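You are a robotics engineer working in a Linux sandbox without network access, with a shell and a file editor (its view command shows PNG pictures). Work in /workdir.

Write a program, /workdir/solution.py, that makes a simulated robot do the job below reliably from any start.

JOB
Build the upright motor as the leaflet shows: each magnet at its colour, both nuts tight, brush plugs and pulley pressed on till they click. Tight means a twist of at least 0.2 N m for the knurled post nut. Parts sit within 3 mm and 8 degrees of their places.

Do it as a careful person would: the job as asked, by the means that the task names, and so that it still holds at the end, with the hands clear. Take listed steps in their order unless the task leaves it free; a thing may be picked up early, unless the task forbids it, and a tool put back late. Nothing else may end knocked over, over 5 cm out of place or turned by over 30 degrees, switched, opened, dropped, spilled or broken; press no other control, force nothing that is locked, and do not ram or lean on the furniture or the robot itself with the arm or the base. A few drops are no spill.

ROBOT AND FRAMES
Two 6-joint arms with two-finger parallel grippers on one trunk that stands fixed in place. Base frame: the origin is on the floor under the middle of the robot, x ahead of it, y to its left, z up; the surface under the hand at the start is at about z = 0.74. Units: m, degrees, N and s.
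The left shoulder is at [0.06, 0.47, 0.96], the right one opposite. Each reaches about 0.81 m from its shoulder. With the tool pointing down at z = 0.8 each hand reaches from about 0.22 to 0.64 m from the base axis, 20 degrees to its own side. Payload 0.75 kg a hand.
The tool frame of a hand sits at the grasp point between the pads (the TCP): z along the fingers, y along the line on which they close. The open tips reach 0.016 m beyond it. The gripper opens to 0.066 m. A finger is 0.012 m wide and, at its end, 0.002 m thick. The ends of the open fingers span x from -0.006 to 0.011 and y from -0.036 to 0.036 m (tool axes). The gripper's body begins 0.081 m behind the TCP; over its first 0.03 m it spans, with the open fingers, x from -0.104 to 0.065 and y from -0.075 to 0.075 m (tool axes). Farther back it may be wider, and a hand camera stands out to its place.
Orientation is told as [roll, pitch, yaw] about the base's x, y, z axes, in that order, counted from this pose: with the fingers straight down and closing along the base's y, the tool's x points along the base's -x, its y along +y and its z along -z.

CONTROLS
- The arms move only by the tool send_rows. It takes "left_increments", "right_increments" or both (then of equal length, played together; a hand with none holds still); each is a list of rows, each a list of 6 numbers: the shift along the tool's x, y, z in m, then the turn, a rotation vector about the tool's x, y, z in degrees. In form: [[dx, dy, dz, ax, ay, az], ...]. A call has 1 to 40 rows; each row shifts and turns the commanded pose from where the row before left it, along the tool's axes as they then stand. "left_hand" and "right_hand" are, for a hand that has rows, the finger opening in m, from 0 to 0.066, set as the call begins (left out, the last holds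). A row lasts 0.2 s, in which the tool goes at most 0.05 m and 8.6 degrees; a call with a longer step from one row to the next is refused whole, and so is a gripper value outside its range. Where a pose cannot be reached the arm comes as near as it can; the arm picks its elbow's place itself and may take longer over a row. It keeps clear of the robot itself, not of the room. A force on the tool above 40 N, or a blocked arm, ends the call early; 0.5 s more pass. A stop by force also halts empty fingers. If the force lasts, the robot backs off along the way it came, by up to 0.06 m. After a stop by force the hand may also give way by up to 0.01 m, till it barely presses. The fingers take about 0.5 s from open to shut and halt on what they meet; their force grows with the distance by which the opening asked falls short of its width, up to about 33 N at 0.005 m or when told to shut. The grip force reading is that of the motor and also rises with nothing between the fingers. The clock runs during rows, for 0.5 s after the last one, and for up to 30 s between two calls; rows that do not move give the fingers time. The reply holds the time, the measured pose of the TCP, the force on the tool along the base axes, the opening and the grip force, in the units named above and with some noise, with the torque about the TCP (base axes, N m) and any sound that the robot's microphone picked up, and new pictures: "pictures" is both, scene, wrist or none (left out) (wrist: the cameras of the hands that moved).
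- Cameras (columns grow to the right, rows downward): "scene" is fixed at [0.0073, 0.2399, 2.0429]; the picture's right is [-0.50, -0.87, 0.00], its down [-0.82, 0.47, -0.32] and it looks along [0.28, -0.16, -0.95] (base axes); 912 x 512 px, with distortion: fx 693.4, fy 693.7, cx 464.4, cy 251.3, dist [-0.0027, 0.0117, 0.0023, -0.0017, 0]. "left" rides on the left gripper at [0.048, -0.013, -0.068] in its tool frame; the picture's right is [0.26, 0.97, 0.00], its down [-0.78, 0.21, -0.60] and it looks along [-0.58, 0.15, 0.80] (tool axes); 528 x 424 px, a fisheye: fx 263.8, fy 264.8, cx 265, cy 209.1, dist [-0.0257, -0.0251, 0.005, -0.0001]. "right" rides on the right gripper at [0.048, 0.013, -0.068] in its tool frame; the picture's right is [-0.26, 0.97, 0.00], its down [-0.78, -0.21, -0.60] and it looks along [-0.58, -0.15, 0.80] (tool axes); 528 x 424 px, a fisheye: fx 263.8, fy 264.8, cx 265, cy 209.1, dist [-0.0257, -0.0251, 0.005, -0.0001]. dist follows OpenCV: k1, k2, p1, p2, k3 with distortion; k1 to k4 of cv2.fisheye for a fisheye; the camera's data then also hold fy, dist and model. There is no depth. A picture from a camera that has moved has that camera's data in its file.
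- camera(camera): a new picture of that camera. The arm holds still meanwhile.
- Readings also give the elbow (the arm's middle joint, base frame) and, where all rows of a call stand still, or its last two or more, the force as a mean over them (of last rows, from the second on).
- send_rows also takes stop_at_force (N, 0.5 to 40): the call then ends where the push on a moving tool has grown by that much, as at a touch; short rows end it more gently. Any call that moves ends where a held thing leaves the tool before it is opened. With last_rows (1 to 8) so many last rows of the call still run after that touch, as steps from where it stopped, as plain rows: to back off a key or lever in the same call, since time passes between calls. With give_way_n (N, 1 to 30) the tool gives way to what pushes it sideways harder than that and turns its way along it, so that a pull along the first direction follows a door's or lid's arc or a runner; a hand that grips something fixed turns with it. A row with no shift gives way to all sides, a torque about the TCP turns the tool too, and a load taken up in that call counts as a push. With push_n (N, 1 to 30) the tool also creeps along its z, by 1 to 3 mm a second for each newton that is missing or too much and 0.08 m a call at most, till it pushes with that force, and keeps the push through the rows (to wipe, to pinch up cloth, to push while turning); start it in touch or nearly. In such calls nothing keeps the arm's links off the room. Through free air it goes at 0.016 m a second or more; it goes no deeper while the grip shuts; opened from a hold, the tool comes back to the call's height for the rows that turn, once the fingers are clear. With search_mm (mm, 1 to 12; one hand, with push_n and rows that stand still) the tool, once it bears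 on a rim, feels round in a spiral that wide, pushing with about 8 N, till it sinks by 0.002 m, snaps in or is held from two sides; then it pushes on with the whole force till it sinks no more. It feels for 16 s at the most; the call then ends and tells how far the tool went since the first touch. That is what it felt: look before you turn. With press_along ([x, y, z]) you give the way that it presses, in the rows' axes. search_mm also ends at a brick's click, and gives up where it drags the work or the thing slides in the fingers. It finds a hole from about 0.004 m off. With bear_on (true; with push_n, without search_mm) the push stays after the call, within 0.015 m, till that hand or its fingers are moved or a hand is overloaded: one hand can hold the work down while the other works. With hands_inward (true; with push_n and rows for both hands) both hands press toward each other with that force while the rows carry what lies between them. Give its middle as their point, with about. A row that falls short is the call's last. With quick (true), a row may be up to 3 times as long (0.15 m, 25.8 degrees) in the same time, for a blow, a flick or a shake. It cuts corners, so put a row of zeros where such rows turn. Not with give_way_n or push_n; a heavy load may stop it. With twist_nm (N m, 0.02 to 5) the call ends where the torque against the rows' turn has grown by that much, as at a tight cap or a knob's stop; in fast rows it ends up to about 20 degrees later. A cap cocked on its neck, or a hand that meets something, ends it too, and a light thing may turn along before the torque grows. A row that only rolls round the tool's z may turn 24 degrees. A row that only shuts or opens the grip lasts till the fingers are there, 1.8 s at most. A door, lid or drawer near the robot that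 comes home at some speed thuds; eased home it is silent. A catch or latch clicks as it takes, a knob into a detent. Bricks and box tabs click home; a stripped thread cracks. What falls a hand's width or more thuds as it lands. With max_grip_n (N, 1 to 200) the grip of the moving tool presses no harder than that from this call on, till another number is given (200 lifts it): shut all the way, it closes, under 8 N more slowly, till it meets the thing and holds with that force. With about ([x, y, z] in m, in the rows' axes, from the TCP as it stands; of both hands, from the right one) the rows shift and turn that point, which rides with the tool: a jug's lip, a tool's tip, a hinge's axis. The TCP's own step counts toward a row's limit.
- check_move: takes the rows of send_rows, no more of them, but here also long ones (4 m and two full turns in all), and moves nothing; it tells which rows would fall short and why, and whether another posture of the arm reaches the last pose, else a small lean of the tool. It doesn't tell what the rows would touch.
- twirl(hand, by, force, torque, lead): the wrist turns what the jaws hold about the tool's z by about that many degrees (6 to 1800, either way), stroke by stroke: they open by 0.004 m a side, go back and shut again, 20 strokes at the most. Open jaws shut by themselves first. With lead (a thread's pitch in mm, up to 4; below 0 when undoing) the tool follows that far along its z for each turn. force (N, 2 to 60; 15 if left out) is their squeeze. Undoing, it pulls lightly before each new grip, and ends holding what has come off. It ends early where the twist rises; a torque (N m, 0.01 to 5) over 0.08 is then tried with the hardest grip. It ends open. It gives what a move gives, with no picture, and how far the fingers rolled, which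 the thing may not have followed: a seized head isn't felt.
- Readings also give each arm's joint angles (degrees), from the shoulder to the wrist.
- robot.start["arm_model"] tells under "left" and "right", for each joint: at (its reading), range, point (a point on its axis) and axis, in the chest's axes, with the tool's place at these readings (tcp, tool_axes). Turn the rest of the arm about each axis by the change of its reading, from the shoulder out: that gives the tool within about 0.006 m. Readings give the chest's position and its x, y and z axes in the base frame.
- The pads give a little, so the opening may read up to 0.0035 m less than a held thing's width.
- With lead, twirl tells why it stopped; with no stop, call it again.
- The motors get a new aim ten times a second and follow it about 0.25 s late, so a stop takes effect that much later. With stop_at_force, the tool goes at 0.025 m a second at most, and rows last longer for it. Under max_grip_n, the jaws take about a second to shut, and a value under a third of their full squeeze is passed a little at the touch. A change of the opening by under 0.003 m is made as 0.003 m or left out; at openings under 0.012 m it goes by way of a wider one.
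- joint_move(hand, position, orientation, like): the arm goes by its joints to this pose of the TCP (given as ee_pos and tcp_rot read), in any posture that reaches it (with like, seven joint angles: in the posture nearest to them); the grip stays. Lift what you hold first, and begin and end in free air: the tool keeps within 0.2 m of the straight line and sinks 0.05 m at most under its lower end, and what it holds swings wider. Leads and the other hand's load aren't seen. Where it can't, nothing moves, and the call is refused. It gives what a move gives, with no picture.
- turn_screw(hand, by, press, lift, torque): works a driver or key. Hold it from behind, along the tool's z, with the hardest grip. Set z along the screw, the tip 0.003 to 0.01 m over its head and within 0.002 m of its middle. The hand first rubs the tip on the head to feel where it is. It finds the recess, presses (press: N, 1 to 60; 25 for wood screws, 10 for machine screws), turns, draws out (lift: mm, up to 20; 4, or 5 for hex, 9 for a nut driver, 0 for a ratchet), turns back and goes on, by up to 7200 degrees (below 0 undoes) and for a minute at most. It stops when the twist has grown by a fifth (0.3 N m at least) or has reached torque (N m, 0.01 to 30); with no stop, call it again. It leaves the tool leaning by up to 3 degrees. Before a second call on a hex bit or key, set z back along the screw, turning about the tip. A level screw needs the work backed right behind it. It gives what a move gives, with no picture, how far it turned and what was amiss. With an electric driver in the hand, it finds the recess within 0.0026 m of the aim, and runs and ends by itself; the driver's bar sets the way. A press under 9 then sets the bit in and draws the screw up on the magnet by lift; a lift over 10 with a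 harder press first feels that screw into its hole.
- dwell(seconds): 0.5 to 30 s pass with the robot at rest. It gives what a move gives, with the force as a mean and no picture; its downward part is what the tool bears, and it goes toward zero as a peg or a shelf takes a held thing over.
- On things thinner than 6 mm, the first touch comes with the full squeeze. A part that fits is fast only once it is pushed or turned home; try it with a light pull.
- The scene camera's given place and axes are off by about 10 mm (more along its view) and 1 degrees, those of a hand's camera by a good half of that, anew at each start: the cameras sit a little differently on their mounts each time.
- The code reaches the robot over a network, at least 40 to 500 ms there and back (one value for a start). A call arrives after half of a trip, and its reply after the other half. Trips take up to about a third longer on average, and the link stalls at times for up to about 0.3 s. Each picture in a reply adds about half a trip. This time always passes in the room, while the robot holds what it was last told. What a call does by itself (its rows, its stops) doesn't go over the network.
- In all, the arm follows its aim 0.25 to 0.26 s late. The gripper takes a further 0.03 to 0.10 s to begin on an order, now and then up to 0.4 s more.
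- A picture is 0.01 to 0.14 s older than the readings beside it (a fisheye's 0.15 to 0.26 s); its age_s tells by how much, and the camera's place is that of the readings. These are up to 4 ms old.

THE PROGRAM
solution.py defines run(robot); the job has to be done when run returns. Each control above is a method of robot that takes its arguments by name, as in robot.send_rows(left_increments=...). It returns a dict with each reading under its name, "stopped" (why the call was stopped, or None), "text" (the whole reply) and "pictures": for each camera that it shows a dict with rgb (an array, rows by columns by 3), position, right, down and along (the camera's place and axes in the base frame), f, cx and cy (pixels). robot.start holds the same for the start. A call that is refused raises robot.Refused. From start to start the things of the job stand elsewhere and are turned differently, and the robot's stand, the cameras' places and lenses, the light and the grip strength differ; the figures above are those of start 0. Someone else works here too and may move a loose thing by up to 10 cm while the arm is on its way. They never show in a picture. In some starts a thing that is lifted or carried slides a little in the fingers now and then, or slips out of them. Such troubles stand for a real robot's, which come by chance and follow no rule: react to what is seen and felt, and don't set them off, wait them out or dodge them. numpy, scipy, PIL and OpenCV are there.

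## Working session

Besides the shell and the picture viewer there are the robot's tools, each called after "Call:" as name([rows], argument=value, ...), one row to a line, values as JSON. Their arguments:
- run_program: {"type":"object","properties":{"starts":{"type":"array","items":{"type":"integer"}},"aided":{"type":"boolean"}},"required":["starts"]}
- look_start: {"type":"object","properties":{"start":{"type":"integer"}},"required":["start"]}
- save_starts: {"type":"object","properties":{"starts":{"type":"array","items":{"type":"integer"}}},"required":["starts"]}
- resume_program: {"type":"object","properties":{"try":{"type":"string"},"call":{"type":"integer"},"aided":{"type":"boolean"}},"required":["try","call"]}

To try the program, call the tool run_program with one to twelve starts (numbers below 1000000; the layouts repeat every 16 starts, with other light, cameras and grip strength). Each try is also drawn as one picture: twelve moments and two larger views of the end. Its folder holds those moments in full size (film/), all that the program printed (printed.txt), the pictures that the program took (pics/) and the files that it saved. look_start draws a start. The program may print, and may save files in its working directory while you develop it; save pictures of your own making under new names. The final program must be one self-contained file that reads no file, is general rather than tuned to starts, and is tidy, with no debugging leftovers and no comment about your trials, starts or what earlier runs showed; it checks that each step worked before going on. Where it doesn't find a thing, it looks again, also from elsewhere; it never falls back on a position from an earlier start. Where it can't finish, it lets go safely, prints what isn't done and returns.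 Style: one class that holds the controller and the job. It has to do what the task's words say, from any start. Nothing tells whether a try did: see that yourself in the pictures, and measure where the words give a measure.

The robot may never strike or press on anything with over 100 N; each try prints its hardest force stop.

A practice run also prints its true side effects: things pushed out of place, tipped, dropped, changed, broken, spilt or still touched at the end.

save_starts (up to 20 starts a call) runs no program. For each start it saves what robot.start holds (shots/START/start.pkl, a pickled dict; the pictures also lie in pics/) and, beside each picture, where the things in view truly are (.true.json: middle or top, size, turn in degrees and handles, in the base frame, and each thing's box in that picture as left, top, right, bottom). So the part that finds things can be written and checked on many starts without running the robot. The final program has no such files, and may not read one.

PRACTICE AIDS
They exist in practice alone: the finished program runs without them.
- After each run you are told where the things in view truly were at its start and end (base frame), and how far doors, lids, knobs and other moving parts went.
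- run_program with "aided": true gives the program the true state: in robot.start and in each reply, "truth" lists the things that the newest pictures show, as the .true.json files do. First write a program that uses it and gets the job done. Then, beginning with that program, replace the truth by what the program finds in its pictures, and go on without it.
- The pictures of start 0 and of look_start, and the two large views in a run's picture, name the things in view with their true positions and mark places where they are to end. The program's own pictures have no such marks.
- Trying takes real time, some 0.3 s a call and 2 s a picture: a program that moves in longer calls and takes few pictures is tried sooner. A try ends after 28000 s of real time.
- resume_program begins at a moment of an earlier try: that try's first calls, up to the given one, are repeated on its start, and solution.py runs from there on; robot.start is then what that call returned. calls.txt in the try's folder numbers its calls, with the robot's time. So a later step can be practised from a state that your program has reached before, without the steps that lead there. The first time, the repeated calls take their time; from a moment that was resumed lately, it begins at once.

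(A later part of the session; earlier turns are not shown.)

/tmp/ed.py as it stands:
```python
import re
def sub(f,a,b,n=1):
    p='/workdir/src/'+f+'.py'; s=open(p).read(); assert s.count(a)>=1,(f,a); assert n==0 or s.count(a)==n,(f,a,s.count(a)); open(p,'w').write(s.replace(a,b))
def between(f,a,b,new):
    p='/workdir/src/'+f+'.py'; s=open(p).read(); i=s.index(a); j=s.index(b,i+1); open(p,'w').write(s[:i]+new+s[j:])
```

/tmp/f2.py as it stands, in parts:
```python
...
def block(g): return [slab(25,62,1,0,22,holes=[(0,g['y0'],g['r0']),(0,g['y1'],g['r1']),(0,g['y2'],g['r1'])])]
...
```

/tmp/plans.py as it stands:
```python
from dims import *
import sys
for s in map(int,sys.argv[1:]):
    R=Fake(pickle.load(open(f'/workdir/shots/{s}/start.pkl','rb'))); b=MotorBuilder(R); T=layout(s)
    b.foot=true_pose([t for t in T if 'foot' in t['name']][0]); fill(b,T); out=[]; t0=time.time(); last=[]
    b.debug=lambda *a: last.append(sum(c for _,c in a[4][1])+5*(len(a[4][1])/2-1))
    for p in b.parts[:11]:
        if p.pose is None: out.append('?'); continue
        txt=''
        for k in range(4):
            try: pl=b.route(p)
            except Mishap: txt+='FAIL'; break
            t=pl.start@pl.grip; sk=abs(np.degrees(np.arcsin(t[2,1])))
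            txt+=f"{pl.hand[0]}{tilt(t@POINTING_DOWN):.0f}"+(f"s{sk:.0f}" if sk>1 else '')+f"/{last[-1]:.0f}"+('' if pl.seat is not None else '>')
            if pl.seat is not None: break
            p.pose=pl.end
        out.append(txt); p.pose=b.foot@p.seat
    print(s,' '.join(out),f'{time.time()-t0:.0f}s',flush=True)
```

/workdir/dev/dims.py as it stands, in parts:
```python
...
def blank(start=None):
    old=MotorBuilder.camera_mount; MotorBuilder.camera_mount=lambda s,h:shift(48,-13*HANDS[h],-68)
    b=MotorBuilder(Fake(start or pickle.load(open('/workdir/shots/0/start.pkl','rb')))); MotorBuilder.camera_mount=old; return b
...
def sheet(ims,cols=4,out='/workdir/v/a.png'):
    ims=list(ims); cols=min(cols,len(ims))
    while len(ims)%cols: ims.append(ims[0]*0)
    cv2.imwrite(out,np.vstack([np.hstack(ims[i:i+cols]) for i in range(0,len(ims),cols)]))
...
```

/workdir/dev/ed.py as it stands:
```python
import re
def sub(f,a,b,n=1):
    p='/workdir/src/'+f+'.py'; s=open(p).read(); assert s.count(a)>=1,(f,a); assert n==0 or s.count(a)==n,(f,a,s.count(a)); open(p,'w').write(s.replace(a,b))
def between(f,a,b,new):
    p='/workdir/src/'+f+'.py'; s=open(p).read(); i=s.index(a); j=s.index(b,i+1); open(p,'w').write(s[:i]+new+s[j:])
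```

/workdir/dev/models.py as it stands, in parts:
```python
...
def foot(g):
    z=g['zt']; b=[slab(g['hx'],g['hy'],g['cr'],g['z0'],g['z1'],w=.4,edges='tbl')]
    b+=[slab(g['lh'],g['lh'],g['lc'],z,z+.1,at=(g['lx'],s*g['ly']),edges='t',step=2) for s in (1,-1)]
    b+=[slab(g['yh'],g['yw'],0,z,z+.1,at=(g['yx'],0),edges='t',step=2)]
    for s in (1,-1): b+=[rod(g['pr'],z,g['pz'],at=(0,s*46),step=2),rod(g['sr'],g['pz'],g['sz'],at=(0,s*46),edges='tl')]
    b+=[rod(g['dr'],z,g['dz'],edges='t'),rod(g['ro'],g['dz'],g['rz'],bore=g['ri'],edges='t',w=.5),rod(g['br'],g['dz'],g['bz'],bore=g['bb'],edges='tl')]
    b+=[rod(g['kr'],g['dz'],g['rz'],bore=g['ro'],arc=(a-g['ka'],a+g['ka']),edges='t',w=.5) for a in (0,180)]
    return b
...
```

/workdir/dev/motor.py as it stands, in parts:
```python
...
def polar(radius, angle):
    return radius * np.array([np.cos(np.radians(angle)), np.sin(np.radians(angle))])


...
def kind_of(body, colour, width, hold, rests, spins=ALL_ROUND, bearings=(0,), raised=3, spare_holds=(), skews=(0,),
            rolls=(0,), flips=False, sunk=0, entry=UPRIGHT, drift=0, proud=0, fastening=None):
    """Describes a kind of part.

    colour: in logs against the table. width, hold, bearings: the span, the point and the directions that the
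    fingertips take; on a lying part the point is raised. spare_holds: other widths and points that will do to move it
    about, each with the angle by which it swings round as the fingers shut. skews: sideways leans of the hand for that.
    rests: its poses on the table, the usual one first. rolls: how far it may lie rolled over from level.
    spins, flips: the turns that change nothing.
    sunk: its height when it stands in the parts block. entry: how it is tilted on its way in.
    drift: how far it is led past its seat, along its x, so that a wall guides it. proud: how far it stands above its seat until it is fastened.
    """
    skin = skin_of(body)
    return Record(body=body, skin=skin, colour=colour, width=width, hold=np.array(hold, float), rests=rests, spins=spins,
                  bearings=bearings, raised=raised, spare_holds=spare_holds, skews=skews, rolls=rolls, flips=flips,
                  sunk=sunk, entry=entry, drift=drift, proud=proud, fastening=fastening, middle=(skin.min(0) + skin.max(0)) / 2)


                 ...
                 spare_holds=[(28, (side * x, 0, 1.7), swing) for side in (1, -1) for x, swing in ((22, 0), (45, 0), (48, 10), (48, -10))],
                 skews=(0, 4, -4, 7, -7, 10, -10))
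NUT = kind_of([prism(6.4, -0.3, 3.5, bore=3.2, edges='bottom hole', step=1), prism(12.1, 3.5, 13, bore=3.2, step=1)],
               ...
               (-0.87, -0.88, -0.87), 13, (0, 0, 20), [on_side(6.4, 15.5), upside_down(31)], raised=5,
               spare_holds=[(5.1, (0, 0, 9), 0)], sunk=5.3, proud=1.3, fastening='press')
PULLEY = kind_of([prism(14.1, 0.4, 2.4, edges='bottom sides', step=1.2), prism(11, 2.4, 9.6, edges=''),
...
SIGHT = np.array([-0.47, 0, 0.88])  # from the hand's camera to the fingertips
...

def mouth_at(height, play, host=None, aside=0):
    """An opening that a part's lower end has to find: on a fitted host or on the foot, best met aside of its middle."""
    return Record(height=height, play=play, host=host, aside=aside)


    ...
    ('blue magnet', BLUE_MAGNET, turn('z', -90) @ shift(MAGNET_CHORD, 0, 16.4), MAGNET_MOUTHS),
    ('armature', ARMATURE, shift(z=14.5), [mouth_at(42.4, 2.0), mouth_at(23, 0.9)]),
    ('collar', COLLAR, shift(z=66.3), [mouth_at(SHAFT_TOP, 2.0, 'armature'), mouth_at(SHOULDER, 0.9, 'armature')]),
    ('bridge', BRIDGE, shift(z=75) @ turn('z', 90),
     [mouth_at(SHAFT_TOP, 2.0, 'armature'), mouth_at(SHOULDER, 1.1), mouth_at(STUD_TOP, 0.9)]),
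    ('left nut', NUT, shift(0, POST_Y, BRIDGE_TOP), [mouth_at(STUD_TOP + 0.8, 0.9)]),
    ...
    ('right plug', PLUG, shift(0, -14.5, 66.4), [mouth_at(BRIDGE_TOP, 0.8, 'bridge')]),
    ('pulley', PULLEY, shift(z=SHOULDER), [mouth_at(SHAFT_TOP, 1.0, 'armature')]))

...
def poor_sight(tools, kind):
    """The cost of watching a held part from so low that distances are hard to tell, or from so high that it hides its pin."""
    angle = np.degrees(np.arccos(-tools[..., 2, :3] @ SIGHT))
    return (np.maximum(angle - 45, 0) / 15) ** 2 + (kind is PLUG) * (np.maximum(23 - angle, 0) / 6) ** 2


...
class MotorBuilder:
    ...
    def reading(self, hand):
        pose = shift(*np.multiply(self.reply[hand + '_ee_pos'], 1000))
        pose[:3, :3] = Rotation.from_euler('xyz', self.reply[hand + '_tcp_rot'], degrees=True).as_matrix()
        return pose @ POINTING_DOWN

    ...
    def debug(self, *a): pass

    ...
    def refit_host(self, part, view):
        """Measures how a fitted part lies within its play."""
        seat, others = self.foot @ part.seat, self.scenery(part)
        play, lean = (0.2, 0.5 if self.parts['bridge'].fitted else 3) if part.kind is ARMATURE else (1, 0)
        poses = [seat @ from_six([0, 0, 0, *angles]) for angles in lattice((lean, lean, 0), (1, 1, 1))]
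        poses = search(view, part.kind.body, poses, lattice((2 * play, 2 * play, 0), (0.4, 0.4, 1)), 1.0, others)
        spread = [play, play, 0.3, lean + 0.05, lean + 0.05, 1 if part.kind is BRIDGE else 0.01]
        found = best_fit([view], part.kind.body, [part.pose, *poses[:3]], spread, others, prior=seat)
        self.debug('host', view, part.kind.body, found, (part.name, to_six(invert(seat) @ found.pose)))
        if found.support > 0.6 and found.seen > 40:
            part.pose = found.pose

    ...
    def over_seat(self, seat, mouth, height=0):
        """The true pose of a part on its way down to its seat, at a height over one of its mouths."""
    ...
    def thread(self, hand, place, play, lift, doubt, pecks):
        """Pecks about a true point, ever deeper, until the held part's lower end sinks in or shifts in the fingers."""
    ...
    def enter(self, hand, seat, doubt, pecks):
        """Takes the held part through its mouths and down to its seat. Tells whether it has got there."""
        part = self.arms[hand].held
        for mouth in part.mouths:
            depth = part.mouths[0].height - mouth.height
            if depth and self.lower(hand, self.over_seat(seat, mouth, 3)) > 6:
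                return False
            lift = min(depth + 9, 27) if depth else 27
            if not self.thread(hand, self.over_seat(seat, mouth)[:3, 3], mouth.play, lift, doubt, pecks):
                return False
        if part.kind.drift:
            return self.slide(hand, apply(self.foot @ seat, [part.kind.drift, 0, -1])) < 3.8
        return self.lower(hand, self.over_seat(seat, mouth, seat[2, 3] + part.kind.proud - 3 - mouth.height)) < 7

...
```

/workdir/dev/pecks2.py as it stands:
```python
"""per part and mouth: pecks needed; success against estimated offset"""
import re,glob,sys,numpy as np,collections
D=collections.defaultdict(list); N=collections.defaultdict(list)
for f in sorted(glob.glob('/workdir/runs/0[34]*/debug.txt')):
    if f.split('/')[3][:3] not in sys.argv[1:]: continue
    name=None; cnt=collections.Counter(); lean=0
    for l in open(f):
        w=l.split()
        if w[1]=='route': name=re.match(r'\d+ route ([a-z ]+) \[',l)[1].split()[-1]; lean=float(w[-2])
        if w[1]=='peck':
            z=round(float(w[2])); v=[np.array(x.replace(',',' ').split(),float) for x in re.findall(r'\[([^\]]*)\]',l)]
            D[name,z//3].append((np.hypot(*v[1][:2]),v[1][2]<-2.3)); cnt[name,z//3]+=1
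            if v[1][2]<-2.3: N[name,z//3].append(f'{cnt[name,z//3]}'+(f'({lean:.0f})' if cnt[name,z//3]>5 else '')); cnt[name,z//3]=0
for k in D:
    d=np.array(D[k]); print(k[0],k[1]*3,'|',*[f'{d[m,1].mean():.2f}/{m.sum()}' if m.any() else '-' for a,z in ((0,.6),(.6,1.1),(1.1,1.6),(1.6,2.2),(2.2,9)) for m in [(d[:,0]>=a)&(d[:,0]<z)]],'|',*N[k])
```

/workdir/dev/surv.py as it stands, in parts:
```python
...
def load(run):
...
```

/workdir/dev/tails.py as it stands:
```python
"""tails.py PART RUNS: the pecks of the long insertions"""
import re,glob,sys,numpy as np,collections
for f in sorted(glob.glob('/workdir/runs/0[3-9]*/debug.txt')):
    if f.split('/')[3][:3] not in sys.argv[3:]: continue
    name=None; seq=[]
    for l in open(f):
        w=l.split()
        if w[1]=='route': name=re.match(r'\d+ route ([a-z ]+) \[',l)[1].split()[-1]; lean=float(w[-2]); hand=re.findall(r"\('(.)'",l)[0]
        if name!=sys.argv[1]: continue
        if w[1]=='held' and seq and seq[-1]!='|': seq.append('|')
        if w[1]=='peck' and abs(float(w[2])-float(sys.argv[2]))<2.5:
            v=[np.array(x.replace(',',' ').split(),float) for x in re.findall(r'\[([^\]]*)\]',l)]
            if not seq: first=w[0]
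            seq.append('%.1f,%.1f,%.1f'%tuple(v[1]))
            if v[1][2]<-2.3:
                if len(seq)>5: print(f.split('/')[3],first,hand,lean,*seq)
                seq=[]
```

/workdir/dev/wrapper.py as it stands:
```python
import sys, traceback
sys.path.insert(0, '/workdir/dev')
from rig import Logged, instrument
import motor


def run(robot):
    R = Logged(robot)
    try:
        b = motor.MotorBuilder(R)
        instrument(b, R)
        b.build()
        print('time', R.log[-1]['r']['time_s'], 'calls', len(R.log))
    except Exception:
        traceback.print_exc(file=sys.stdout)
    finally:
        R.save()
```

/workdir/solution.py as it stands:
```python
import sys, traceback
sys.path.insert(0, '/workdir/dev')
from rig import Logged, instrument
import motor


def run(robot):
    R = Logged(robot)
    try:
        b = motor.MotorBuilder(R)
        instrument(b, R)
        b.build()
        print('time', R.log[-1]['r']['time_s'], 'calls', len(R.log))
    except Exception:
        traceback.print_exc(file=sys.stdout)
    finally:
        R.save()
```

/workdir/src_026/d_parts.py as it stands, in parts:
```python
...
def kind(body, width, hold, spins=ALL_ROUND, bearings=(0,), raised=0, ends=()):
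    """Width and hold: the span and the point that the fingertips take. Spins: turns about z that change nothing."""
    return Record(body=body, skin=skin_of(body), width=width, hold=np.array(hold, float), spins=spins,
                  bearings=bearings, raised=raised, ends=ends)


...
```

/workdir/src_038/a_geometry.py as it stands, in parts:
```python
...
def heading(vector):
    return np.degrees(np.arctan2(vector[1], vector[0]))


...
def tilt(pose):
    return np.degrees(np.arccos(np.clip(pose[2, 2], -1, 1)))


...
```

```bash
cd /workdir && cat > dev/hosts.py <<'EOF'
"""error of the host-based against the foot-based aim, judged by where the part went in"""
import re,glob,sys,numpy as np,collections
np.set_printoptions(precision=1,suppress=True,linewidth=200)
R=collections.defaultdict(list)
for f in sorted(glob.glob('/workdir/runs/0[3-9]*/debug.txt')):
    if f.split('/')[3][:3] not in sys.argv[1:]: continue
    name=None; H={}; first=True
    for l in open(f):
        w=l.split(); vec=lambda i=0:np.array(re.findall(r'\[([^\]]*)\]',l)[i].replace(',',' ').split(),float)
        if w[1]=='route': name=re.match(r'\d+ route ([a-z ]+) \[',l)[1]; first=True
        if w[1]=='host' and float(w[3])>.6 and float(w[5])>40: H[w[6]]=vec(); H[w[6]+'n']=name
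        if w[1]=='placed' and name in('armature','bridge','ring') and float(w[3])>.62: H[name]=vec(); H[name+'n']='old'
        if w[1]=='peck' and vec(1)[2]<-2.3 and first:
            k=name.split()[-1]; first=False; at=vec(1)[:2]
            if k in('pulley','collar','bridge'):
                h=H['armature']; tip=h[:2]+98*np.radians([h[4],-h[3]])
            elif k=='plug':
                h=H['bridge']; s=14.5 if 'left' in name else -14.5; tip=np.array([-h[1]-s*np.radians(h[5]),h[0]])
            else: continue
            R[k].append((np.hypot(*at),np.hypot(*(at+tip)),np.hypot(*tip)))
for k,v in R.items():
    v=np.array(v); print(k,'rms host',np.sqrt((v[:,0]**2).mean()).round(2),'foot',np.sqrt((v[:,1]**2).mean()).round(2)); print(v.T)
EOF
./py dev/hosts.py 035 038 040 042; ls runs/038_start26/dbg | grep host | tail -12 | head -3; ls runs/035_start56/dbg | grep host | tail -6;  ls runs/038_start77/dbg | grep host | tail -8
```

```text
collar rms host 0.87 foot 1.04
[[1.1 1.9 0.4 0.4 0.2 0.4 1.3 1.  1.2 0.3 0.5 0.3 0.4 1.2 0.8 0.6 0.2 0.9 0.9 0.3 0.7 0.6 1.  1.6]
 [1.2 1.8 1.  0.7 0.7 0.3 0.9 0.8 1.7 0.6 0.3 0.6 0.8 1.1 0.8 1.5 0.6 1.  0.9 0.8 1.  1.1 1.6 1.4]
 [0.2 0.4 0.7 0.6 0.6 0.3 0.8 0.3 0.7 0.3 0.3 0.3 0.7 0.4 0.7 1.  0.4 0.2 0.4 0.7 0.4 0.6 0.9 0.2]]
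bridge rms host 0.87 foot 1.52
[[0.2 0.5 0.6 0.7 1.5 0.3 1.4 0.2 0.1 0.8 0.9 0.4 0.2 0.9 1.9 0.7 0.8 0.7 0.4 0.7 1.2 1.1 0.7 1.3]
 [0.1 0.3 0.4 1.4 1.1 0.3 1.  0.5 1.8 0.7 0.9 0.3 0.5 0.7 2.1 1.7 0.7 2.  0.3 2.3 1.3 1.6 4.2 2.5]
 [0.2 0.4 0.4 0.7 0.6 0.5 0.8 0.3 1.7 0.3 0.3 0.3 0.7 1.1 0.7 1.  0.1 1.3 0.6 1.7 0.4 0.6 3.6 1.3]]
plug rms host 1.11 foot 1.23
[[2.3 1.9 0.9 0.5 0.7 0.6 0.6 0.7 0.5 1.6 1.7 0.7 0.2 0.7 0.5 0.4 1.4 1.3 2.3 0.3 0.5 0.6 0.6 0.8 0.3 0.7 0.8 0.4 1.8 0.6 0.6 0.9 0.7 2.1 0.7 0.9 0.1 0.9 0.8 0.3 2.5 1.6]
 [2.5 2.1 1.6 0.6 0.4 0.6 0.3 0.4 0.6 1.8 1.3 0.8 0.3 1.4 0.3 0.3 1.5 1.  2.8 0.7 0.8 0.6 0.5 1.3 0.7 0.2 0.8 0.4 1.  1.  0.7 0.7 0.8 2.1 1.  1.2 0.3 1.3 0.5 0.4 2.9 1.9]
 [0.6 0.4 0.7 0.4 0.4 0.4 0.4 0.3 0.2 0.4 0.4 0.6 0.3 0.9 0.3 0.2 0.4 0.5 0.5 0.5 0.4 0.5 0.4 0.6 0.6 0.5 0.5 0.5 0.9 0.6 0.3 0.3 0.1 0.  0.6 0.5 0.4 0.5 0.4 0.1 0.6 0.4]]
pulley rms host 1.12 foot 0.92
[[0.4 0.6 0.6 0.4 2.3 2.6 0.6 0.2 0.7 0.6 0.6 0.8 0.5 0.5 1.  0.7 2.7 0.4 0.3 0.6 1.1]
 [1.3 0.8 0.7 0.8 1.3 1.  0.5 0.8 0.6 0.7 1.6 0.6 0.7 0.9 0.8 1.  0.9 1.  0.9 1.  0.7]
 [1.6 0.4 0.6 0.4 3.6 3.2 1.  0.8 1.3 0.3 2.1 0.2 1.1 0.9 0.3 0.4 1.7 0.7 0.8 1.3 0.5]]
0531_host.jpg
0535_host.jpg
0544_host.jpg
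0511_host.jpg
0514_host.jpg
0523_host.jpg
0527_host.jpg
0540_host.jpg
0542_host.jpg
0599_host.jpg
0609_host.jpg
0612_host.jpg
0613_host.jpg
0625_host.jpg
0630_host.jpg
0644_host.jpg
0648_host.jpg
```

```bash
cd /workdir && cat > /tmp/t.py <<'EOF'
from dims import *
ims=[cv2.imread(f'/workdir/runs/{r}/dbg/{n:04d}_host.jpg') for r,n in (('038_start26',535),('035_start56',514),('038_start77',599),('042_start121',312),('042_start121',342))]
f=sorted(glob.glob('/workdir/runs/042_start120/dbg/*host*'))[-1]; ims.append(cv2.imread(f))
sheet(ims,3)
EOF
./py /tmp/t.py; W=120 dev/g 038_start26 528 537 'host|foot|held'; W=120 dev/g 035_start56 508 516 'host|foot|held';  W=120 dev/g 038_start77 590 601 'host|foot|held'
```

```text
531 held sup 0.85 n 146 [0.08 0.07 0. -0.11 0. 0.21] loose [0.09 -0.09 0.59] slide -0.0 False
531 foot sup 0.83 n 473 [0.36 0.38 -0.28 0.01 -0.04 -0.01]
531 host sup 0.72 n 82 armature [-0.06 0.02 0. -2.54 2.42 -0.]
535 held sup 0.85 n 146 [-0.01 -0. 0. -0.07 -0. 0.13] loose [-0.01 -0.18 0.38] slide -0.0 False
535 foot sup 0.79 n 500 [-0.21 0.22 -0.12 0.01 -0.01 -0.12]
535 host sup 0.71 n 100 armature [-0.05 0.06 0.04 -2.03 2.13 0.]
508 held sup 0.71 n 147 [-0.03 -0.01 0. -0.03 -0. 0.05] loose [-0.02 -0.06 0.09] slide 0.0 False
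508 foot sup 0.77 n 517 [-0.18 -0.05 -0.69 -0.03 -0.03 0.05]
508 host sup 0.59 n 95 armature [0.05 0.01 0.02 -0.8 1.33 0.]
511 held sup 0.75 n 145 [-0.03 -0. 0. -0.07 -0. 0.11] loose [-0.01 -0.08 0.24] slide -0.0 False
511 foot sup 0.78 n 499 [0.13 0.17 0.05 0. -0. 0.04]
511 host sup 0.62 n 88 armature [0.08 -0.03 0.01 -0.96 1.46 0.]
514 held sup 0.75 n 145 [-0.01 0.01 0. -0.05 -0. 0.08] loose [0.01 -0.08 0.21] slide -0.0 False
514 foot sup 0.78 n 508 [0.21 -0.05 -0.03 0. 0. -0.1]
514 host sup 0.73 n 88 armature [0.05 -0.02 0.01 -1.4 1.75 0.]
590 held sup 0.75 n 147 [0.03 0.03 0. -0. -0. 0.] loose [0.03 0.03 -0.09] slide -0.0 False
590 foot sup 0.77 n 639 [0.36 0.23 0.23 0. -0.07 0.24]
590 host sup 0.56 n 145 armature [-0. -0.02 0.03 -0.26 -0.45 -0.]
596 held sup 0.76 n 147 [-0.01 -0.03 -0. 0.03 -0. -0.05] loose [-0.01 -0.02 -0.06] slide 0.0 False
596 foot sup 0.77 n 629 [0.06 -0. -0.02 0.01 -0. 0.02]
596 host sup 0.63 n 151 armature [0.08 0.06 0.01 -0.89 -2.27 -0.]
599 held sup 0.80 n 147 [-0. -0.05 0. 0.06 -0. -0.11] loose [0.01 -0.07 -0.22] slide 0.0 False
599 foot sup 0.79 n 573 [-0.2 -0.03 0.14 -0.01 -0.01 0.07]
599 host sup 0.65 n 121 armature [0.09 0.05 0.03 -0.6 -2.4 -0.]
```

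View /workdir/v/a.png

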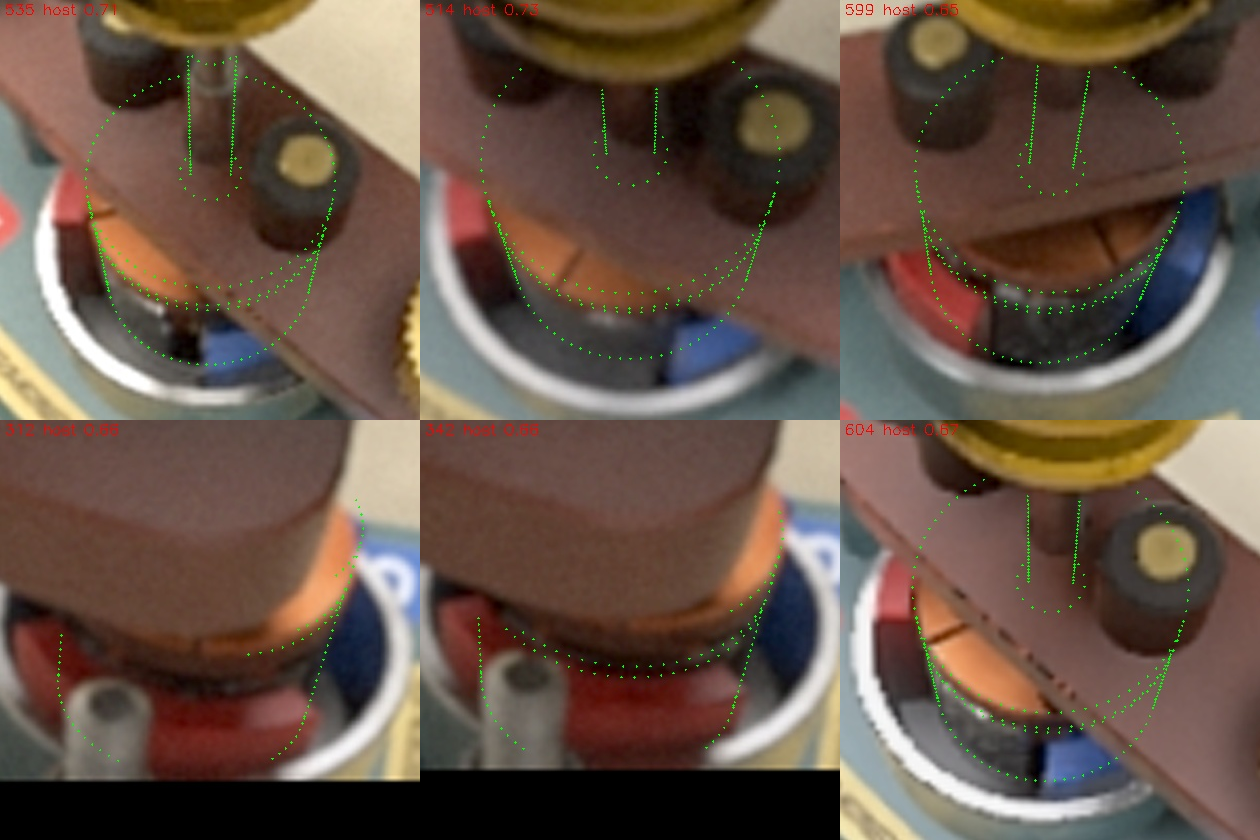

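```bash
cd /workdir && cat > dev/sights.py <<'EOF'
"""per insertion: camera angle from the vertical, edges seen, pecks"""
from dims import *
import re,collections
R=collections.defaultdict(list)
for d in sorted(glob.glob('/workdir/runs/0[3-9]*')):
    if d.split('/')[3][:3] not in sys.argv[1:]: continue
    L=pickle.load(open(d+'/log.pkl','rb')); b=blank(); cur=None
    for l in open(d+'/debug.txt'):
        w=l.split()
        if len(w)<3: continue
        if w[1]=='route':
            cur=dict(name=re.match(r'\d+ route ([a-z ]+) \[',l)[1].split()[-1],hand={'l':'left','r':'right'}[re.findall(r"\('(.)'",l)[0]],n=0,foot=0,host=0,run=d.split('start')[1])
        if cur is None: continue
        if w[1] in('foot','host') and cur['n']==0: cur[w[1]]=float(w[5])
        if w[1]=='peck':
            if cur['n']==0:
                b.reply=L[int(w[0])]['r']; cur['angle']=np.degrees(np.arccos(-b.reading(cur['hand'])[2,:3]@SIGHT)); R[cur['name']].append(cur)
            cur['n']+=1
    del L
for k in ('armature','collar','bridge','nut','plug','pulley'):
    print(k,*[f"{c['angle']:.0f}:{c['n']}"+(f"[{c['foot']:.0f},{c['host']:.0f}]" if k=='bridge' else '') for c in sorted(R[k],key=lambda c:c['angle'])])
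EOF
./py dev/sights.py 035 038 040 042; cat dev/plans.py
```

```text
armature 9:4 10:10 27:8 28:15 29:2 30:3 30:8 30:3 31:9 31:2 35:2 35:3 39:3 40:3 40:3 40:4 41:4 43:4 44:3 49:21 49:9 52:10 53:2 53:3 57:3
collar 26:2 27:2 28:2 31:2 31:2 32:2 32:2 35:2 35:2 36:2 37:2 37:2 39:2 43:2 44:2 44:2 45:2 46:2 51:2 51:7 55:2 57:2 58:2 61:2
bridge 4:3[14,20] 5:22[12,18] 8:4[11,18] 9:14[15,22] 10:5[11,23] 11:3[25,16] 11:9[33,31] 24:3[141,44] 31:3[150,59] 34:21[101,4] 36:3[124,53] 37:3[96,0] 38:3[92,0] 38:3[89,0] 38:3[133,48] 39:3[100,17] 40:3[154,46] 40:3[130,51] 44:8[129,15] 44:7[78,0] 48:4[80,0] 48:3[107,45] 53:3[95,47] 56:4[58,7] 72:18[65,47]
nut 11:4 15:1 16:1 16:1 18:17 21:1 23:1 25:1 25:1 25:1 26:1 27:1 28:1 28:1 29:1 30:1 30:1 30:1 31:1 31:3 31:1 34:1 34:1 34:1 34:1 36:2 36:1 36:5 38:1 38:1 39:1 40:1 40:1 40:1 40:1 42:1 43:1 44:1 45:1 46:1 46:2 47:2 48:1 48:1 49:1 49:1 56:1
plug 11:1 11:1 12:1 13:2 13:2 13:22 14:12 16:1 16:1 16:2 16:1 16:1 17:1 17:2 17:1 18:3 18:1 18:1 18:4 19:2 19:1 19:1 19:4 20:1 20:1 21:1 21:1 21:2 22:1 22:3 22:1 23:2 23:1 23:1 23:1 23:4 24:1 27:1 29:1 30:1 30:1 31:1 40:2
pulley 4:1 26:1 28:2 31:1 31:3 31:3 32:13 36:2 36:1 38:17 38:23 39:1 40:1 41:15 44:1 48:2 48:1 49:2 50:3 52:1 55:1 57:2
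from dims import *
import sys
for s in map(int,sys.argv[1:]):
    b=blank(pickle.load(open(f'/workdir/shots/{s}/start.pkl','rb'))); T=layout(s)
    b.foot=true_pose([t for t in T if 'foot' in t['name']][0]); fill(b,T); out=[]; t0=time.time(); last=[]
    b.debug=lambda *a: last.append(sum(c for _,c in a[4][1])+5*(len(a[4][1])/2-1))
    for p in list(b.parts.values())[:11]:
        if p.pose is None: out.append('?'); continue
        txt=''
        for k in range(4):
            try: pl=b.plan_carry(p)
            except RuntimeError: txt+='FAIL'; break
            t=pl.start@pl.grip; sk=abs(np.degrees(np.arcsin(t[2,1])))
            txt+=f"{pl.hand[0]}{tilt(t@POINTING_DOWN):.0f}"+(f"s{sk:.0f}" if sk>1 else '')+f"/{last[-1]:.0f}"+('' if pl.seat is not None else '>')
            if pl.seat is not None: break
            p.pose=pl.end
        out.append(txt); p.pose=b.foot@p.seat; p.fitted=True
    print(s,' '.join(out),f'{time.time()-t0:.0f}s',flush=True)
```

```bash
cd /workdir && ./py dev/tails.py armature 23 035 038 040 042; echo; ./py dev/tails.py bridge 99.5 035 038 040 042; echo; ./py dev/tails.py plug 83 035 038 040 042; echo; ./py dev/tails.py nut 92 035 038 040 042
```

```text
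035_start48 158 r 20.01 1.0,1.6,0.5 -0.4,0.9,0.8 0.1,0.4,0.3 -0.2,-0.1,0.2 0.7,-0.5,0.1 | 1.1,1.9,0.7 -0.8,-2.8,-5.7
035_start52 153 l 0.01 0.5,-0.7,0.1 -0.0,-0.2,0.1 -0.4,0.7,0.0 -0.4,1.0,-0.1 -0.5,-1.2,0.0 | -0.5,0.4,-5.0
038_start60 170 l 25.06 1.4,-2.4,1.0 0.8,-0.3,1.0 -0.6,0.1,0.8 0.6,1.1,0.8 0.7,-0.0,1.0 | 0.9,-2.0,1.2 0.1,1.3,-5.4
040_start100 153 l 0.01 -0.1,0.1,0.3 0.3,-0.5,0.2 -0.6,-1.8,-0.0 -0.5,0.2,-0.1 0.4,1.6,-0.3 | 0.2,-0.6,0.0 -0.1,-0.2,0.0 0.0,0.9,-0.1 -0.8,-0.4,0.0 -0.1,-1.8,-0.3 0.5,-0.6,-0.6 | 0.2,0.5,-4.1
040_start103 155 r 0.02 0.1,0.6,-0.3 -0.2,0.2,-0.4 -0.4,-0.3,-0.6 0.2,-0.8,-0.7 1.1,-0.0,-0.8 | -0.3,-1.2,-5.6
040_start96 154 r 19.99 0.3,0.3,0.1 0.2,0.0,0.1 0.4,-0.0,0.0 -0.0,-0.7,0.0 -0.4,-0.2,0.1 | 0.5,2.2,1.6 0.4,0.9,1.4 -0.5,-0.7,1.2 0.8,0.5,1.1 -0.0,-0.6,1.1 -0.0,0.6,1.0 | 0.5,1.5,-0.5 1.1,-0.2,-0.1 0.9,-0.3,-0.2 0.9,-0.1,-0.1 0.3,-0.5,-0.5 | 0.7,0.9,-0.1 -0.1,1.1,-0.1 -0.5,-2.4,-6.1
042_start120 178 r 5.0 0.4,0.8,0.8 0.4,2.7,0.9 -0.9,-0.9,0.5 0.2,0.1,0.5 0.3,0.1,0.3 | 0.4,0.8,0.6 -0.9,-2.3,-6.3

035_start48 255 l 15.01 1.1,-1.8,-1.0 1.1,-1.2,-1.0 -0.9,-0.1,-0.9 | 1.1,-1.6,-1.1 0.3,-1.2,-0.9 -0.3,0.3,-1.0 0.0,0.5,-0.9 | 2.1,-2.0,-0.8 -0.0,-1.1,-0.9 -0.9,-0.4,-1.0 -0.4,0.2,-1.0 -0.5,1.7,-1.0 | 2.3,-1.5,-0.8 0.7,-0.6,-1.0 -1.0,0.6,-1.1 0.2,0.4,-1.0 -0.7,-1.0,-1.0 | 1.2,-2.0,-0.7 1.2,-0.4,-0.8 -0.5,-0.0,-0.8 | 0.1,-0.8,-4.0
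040_start100 240 l 19.97 2.4,-2.4,0.2 0.8,-0.9,-0.1 0.1,-0.1,0.1 -0.2,0.4,-0.0 | 1.5,-1.6,-0.0 0.2,1.0,-3.7
040_start103 232 l 30.01 -0.2,-2.5,-0.8 1.0,-0.1,-0.9 0.8,-0.2,-0.8 -0.2,-0.0,-0.9 | 1.6,-2.1,-0.9 -0.2,-0.5,-0.7 -0.6,-0.3,-0.7 -0.7,1.0,-0.6 1.5,-0.1,-0.6 | 1.7,-1.3,-0.5 0.2,-1.1,-0.8 -0.7,0.2,-0.6 1.4,0.1,-0.5 0.6,1.2,-0.5 0.7,0.1,-0.5 -0.7,-0.6,-0.5 | 0.7,-0.5,-5.0

035_start43 470 r 40.02 1.3,0.8,-0.4 2.3,-0.6,0.6 2.4,-1.4,0.7 1.9,-1.5,0.4 0.8,-0.3,0.0 -0.3,0.5,0.3 | 0.3,2.5,0.5 -0.2,-0.5,-1.0 1.2,0.9,0.2 0.2,0.4,0.0 -0.2,0.9,-0.1 -1.0,-1.6,-6.3
038_start23 564 l 40.02 0.4,-0.8,-1.8 0.4,-0.2,-0.6 0.8,0.8,-0.8 0.6,0.3,-0.8 -1.1,0.6,-0.9 0.2,-1.2,-0.9 | -0.1,-1.4,-0.7 -1.0,-0.6,-1.0 0.6,0.1,-0.7 -0.2,0.8,-1.0 0.8,-1.0,-1.0 -0.5,0.7,-0.9 0.9,1.2,-0.9 | 0.0,-2.5,-0.9 0.1,-1.3,-1.3 -0.4,0.7,-1.0 1.5,-0.8,-1.2 0.1,-0.7,-1.1 0.7,1.2,-1.0 -0.5,-0.9,-1.4 -1.1,1.4,-1.5 -0.5,-0.6,-1.6 | -0.5,-2.3,-0.6 0.5,0.5,-4.5

040_start103 333 r 9.98 0.2,-0.1,-1.9 -6.6,-0.9,-1.8 -0.1,4.7,1.7 -0.5,1.7,1.6 -0.6,0.7,1.5 | -0.1,0.3,-1.5 -7.0,-2.4,-0.9 -1.7,-0.2,-0.3 3.2,3.3,3.0 0.6,-0.5,2.8 0.6,1.5,2.8 | 0.5,-1.2,-0.6 -6.1,-1.6,-0.4 -5.0,0.5,-0.7 2.5,6.0,-0.9 4.7,0.4,-1.7 2.9,-0.6,-2.5
```

```bash
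cd /workdir && ./py dev/plans.py $(seq 0 7) > /tmp/p0a.txt 2>&1 & cd /workdir && ./py dev/plans.py $(seq 8 15) > /tmp/p0b.txt 2>&1; wait; cd /workdir; cp -r src src_042; cat > /tmp/e.py <<'EOF'
from ed import *
sub('d_parts',"[mouth_at(SHAFT_TOP, 1.0, 'armature')]))","[mouth_at(SHAFT_TOP, 1.0)]))")
sub('d_parts','''def mouth_at(height, play, host=None, aside=0):
    """An opening that a part's lower end has to find: on a fitted host or on the foot, best met aside of its middle."""
    return Record(height=height, play=play, host=host, aside=aside)
''','''def mouth_at(height, play, host=None, aside=0, short=0):
    """An opening that a part's lower end has to find, on a fitted host or on the foot.

    It is best met aside of its middle along the part's x, and short of it as seen from the arm's shoulder.
    """
    return Record(height=height, play=play, host=host, aside=aside, short=short)
''')
sub('d_parts',"mouth_at(23, 0.9)]","mouth_at(23, 0.9, short=1.1)]")
sub('d_parts',"[mouth_at(SHAFT_TOP, 2.0, 'armature'), mouth_at(SHOULDER, 1.1)","[mouth_at(SHAFT_TOP, 1.5, 'armature'), mouth_at(SHOULDER, 0.9)")
sub('g_handling','''            if not self.thread(hand, self.over_seat(seat, mouth)[:3, 3], mouth.play, lift, doubt, pecks):
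''','''            place = self.over_seat(seat, mouth)[:3, 3]
            place[:2] -= polar(mouth.short, heading(place - self.arms[hand].shoulder))
            if not self.thread(hand, place, mouth.play, lift, doubt, pecks):
''')
sub('f_seeing',"(0.2, 0.5 if self.parts['bridge'].fitted else 3) if part.kind is ARMATURE else (1, 0)","(0.2, 1) if part.kind is ARMATURE else (1, 0)")
sub('f_seeing',"if found.support > 0.6 and found.seen > 40:\n","if found.support > 0.6 and found.seen > 40 and tilt(found.pose) < 1.6:\n")
sub('e_control','''or from so high that it hides its pin."""''','''or from so high that it hides its mouth."""''')
sub('e_control',"(np.maximum(angle - 45, 0) / 15) ** 2 + (kind is PLUG) * (np.maximum(23 - angle, 0) / 6) ** 2","(np.maximum(angle - 45, 0) / 13) ** 3 + (np.maximum(kind.blind - angle, 0) / 6) ** 2")
sub('d_parts',"sunk=0, entry=UPRIGHT,","sunk=0, blind=0, entry=UPRIGHT,")
sub('d_parts',"sunk=sunk, entry","sunk=sunk, blind=blind, entry")
sub('d_parts',"""    sunk: its height when it stands in the parts block. entry: how it is tilted on its way in.
    drift: how far it is led past its seat, along its x, so that a wall guides it. proud: how far it stands above its seat until it is fastened.
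""","""    sunk: its height when it stands in the parts block. blind: up to this angle from above, it hides its own way in.
    entry: how it is tilted on that way. drift: how far it is led past its seat, along its x, so that a wall guides it.
    proud: how far it stands above its seat until it is fastened.
""")
sub('d_parts',"skews=(0, 4, -4, 7, -7, 10, -10))","skews=(0, 4, -4, 7, -7, 10, -10), blind=27)")
sub('d_parts',"sunk=5.3, proud=1.3","sunk=5.3, blind=23, proud=1.3")
EOF
./py /tmp/e.py && ./build; grep -n "def polar" -A4 src/a_geometry.py; grep -n "def tilt" -A4 src/a_geometry.py; ./py dev/plans.py $(seq 0 7) > /tmp/p1a.txt 2>&1 & ./py dev/plans.py $(seq 8 15) > /tmp/p1b.txt 2>&1; wait; python3 - <<'EOF'
a=open('/tmp/p0a.txt').read().split('\n')[:-1]+open('/tmp/p0b.txt').read().split('\n')[:-1]; b=open('/tmp/p1a.txt').read().split('\n')[:-1]+open('/tmp/p1b.txt').read().split('\n')[:-1]
N='ring red blue arm col bri nutl nutr plugl plugr pul'.split()
import re
for x,y in zip(a,b):
    x,y=x.split(),y.split(); s=lambda t:re.sub(r'/\d+','',t)
    print(x[0],'bridge',y[6],'|',*[f'{n}: {p} -> {q};' for n,p,q in zip(N,x[1:],y[1:]) if s(p)!=s(q)])
EOF
```

```text
74:def tilt(pose):
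75-    return np.degrees(np.arccos(np.clip(pose[2, 2], -1, 1)))
76-
77-
78-def lattice(spans, steps):
0 bridge l5/0 |
1 bridge l25/5 |
2 bridge l0/0 | arm: l30/5 -> l35/5;
3 bridge l10/1 |
4 bridge l20/3 |
5 bridge l10/1 |
6 bridge l10/0 |
7 bridge l30/5 | bri: l35/4 -> l30/5;
8 bridge l20/2 |
9 bridge l25/9>r5/0 | bri: l35/9 -> l25/9>r5/0;
10 bridge l10/0 |
11 bridge l10/1 |
12 bridge r35/21>r25/3 | bri: r35/21>l30/4 -> r35/21>r25/3;
13 bridge l10s10/12>l10/1 |
14 bridge l25/4 |
15 bridge l10/1 |
```

```bash
cd /workdir
(timeout 550 ./py dev/fake.py 9 > /tmp/s2.txt 2>&1 & timeout 550 ./py dev/fake.py 12 > /tmp/s1.txt 2>&1; wait); tail -3 /tmp/s2.txt /tmp/s1.txt | cut -c1-200; cmp solution.py dev/wrapper.py
```

```text
tail: option used in invalid context -- 3
```

```bash
cd /workdir && for f in /tmp/s1.txt /tmp/s2.txt; do tail -n 3 $f | cut -c1-200; done
```

```text
The motor is built.
time 1170.2000000000005 calls 459
calls 458 time 1170 /tmp/tmp8g1gmqat
The motor is built.
time 1047.6000000000022 calls 418
calls 417 time 1048 /tmp/tmpwmoejr4d
```

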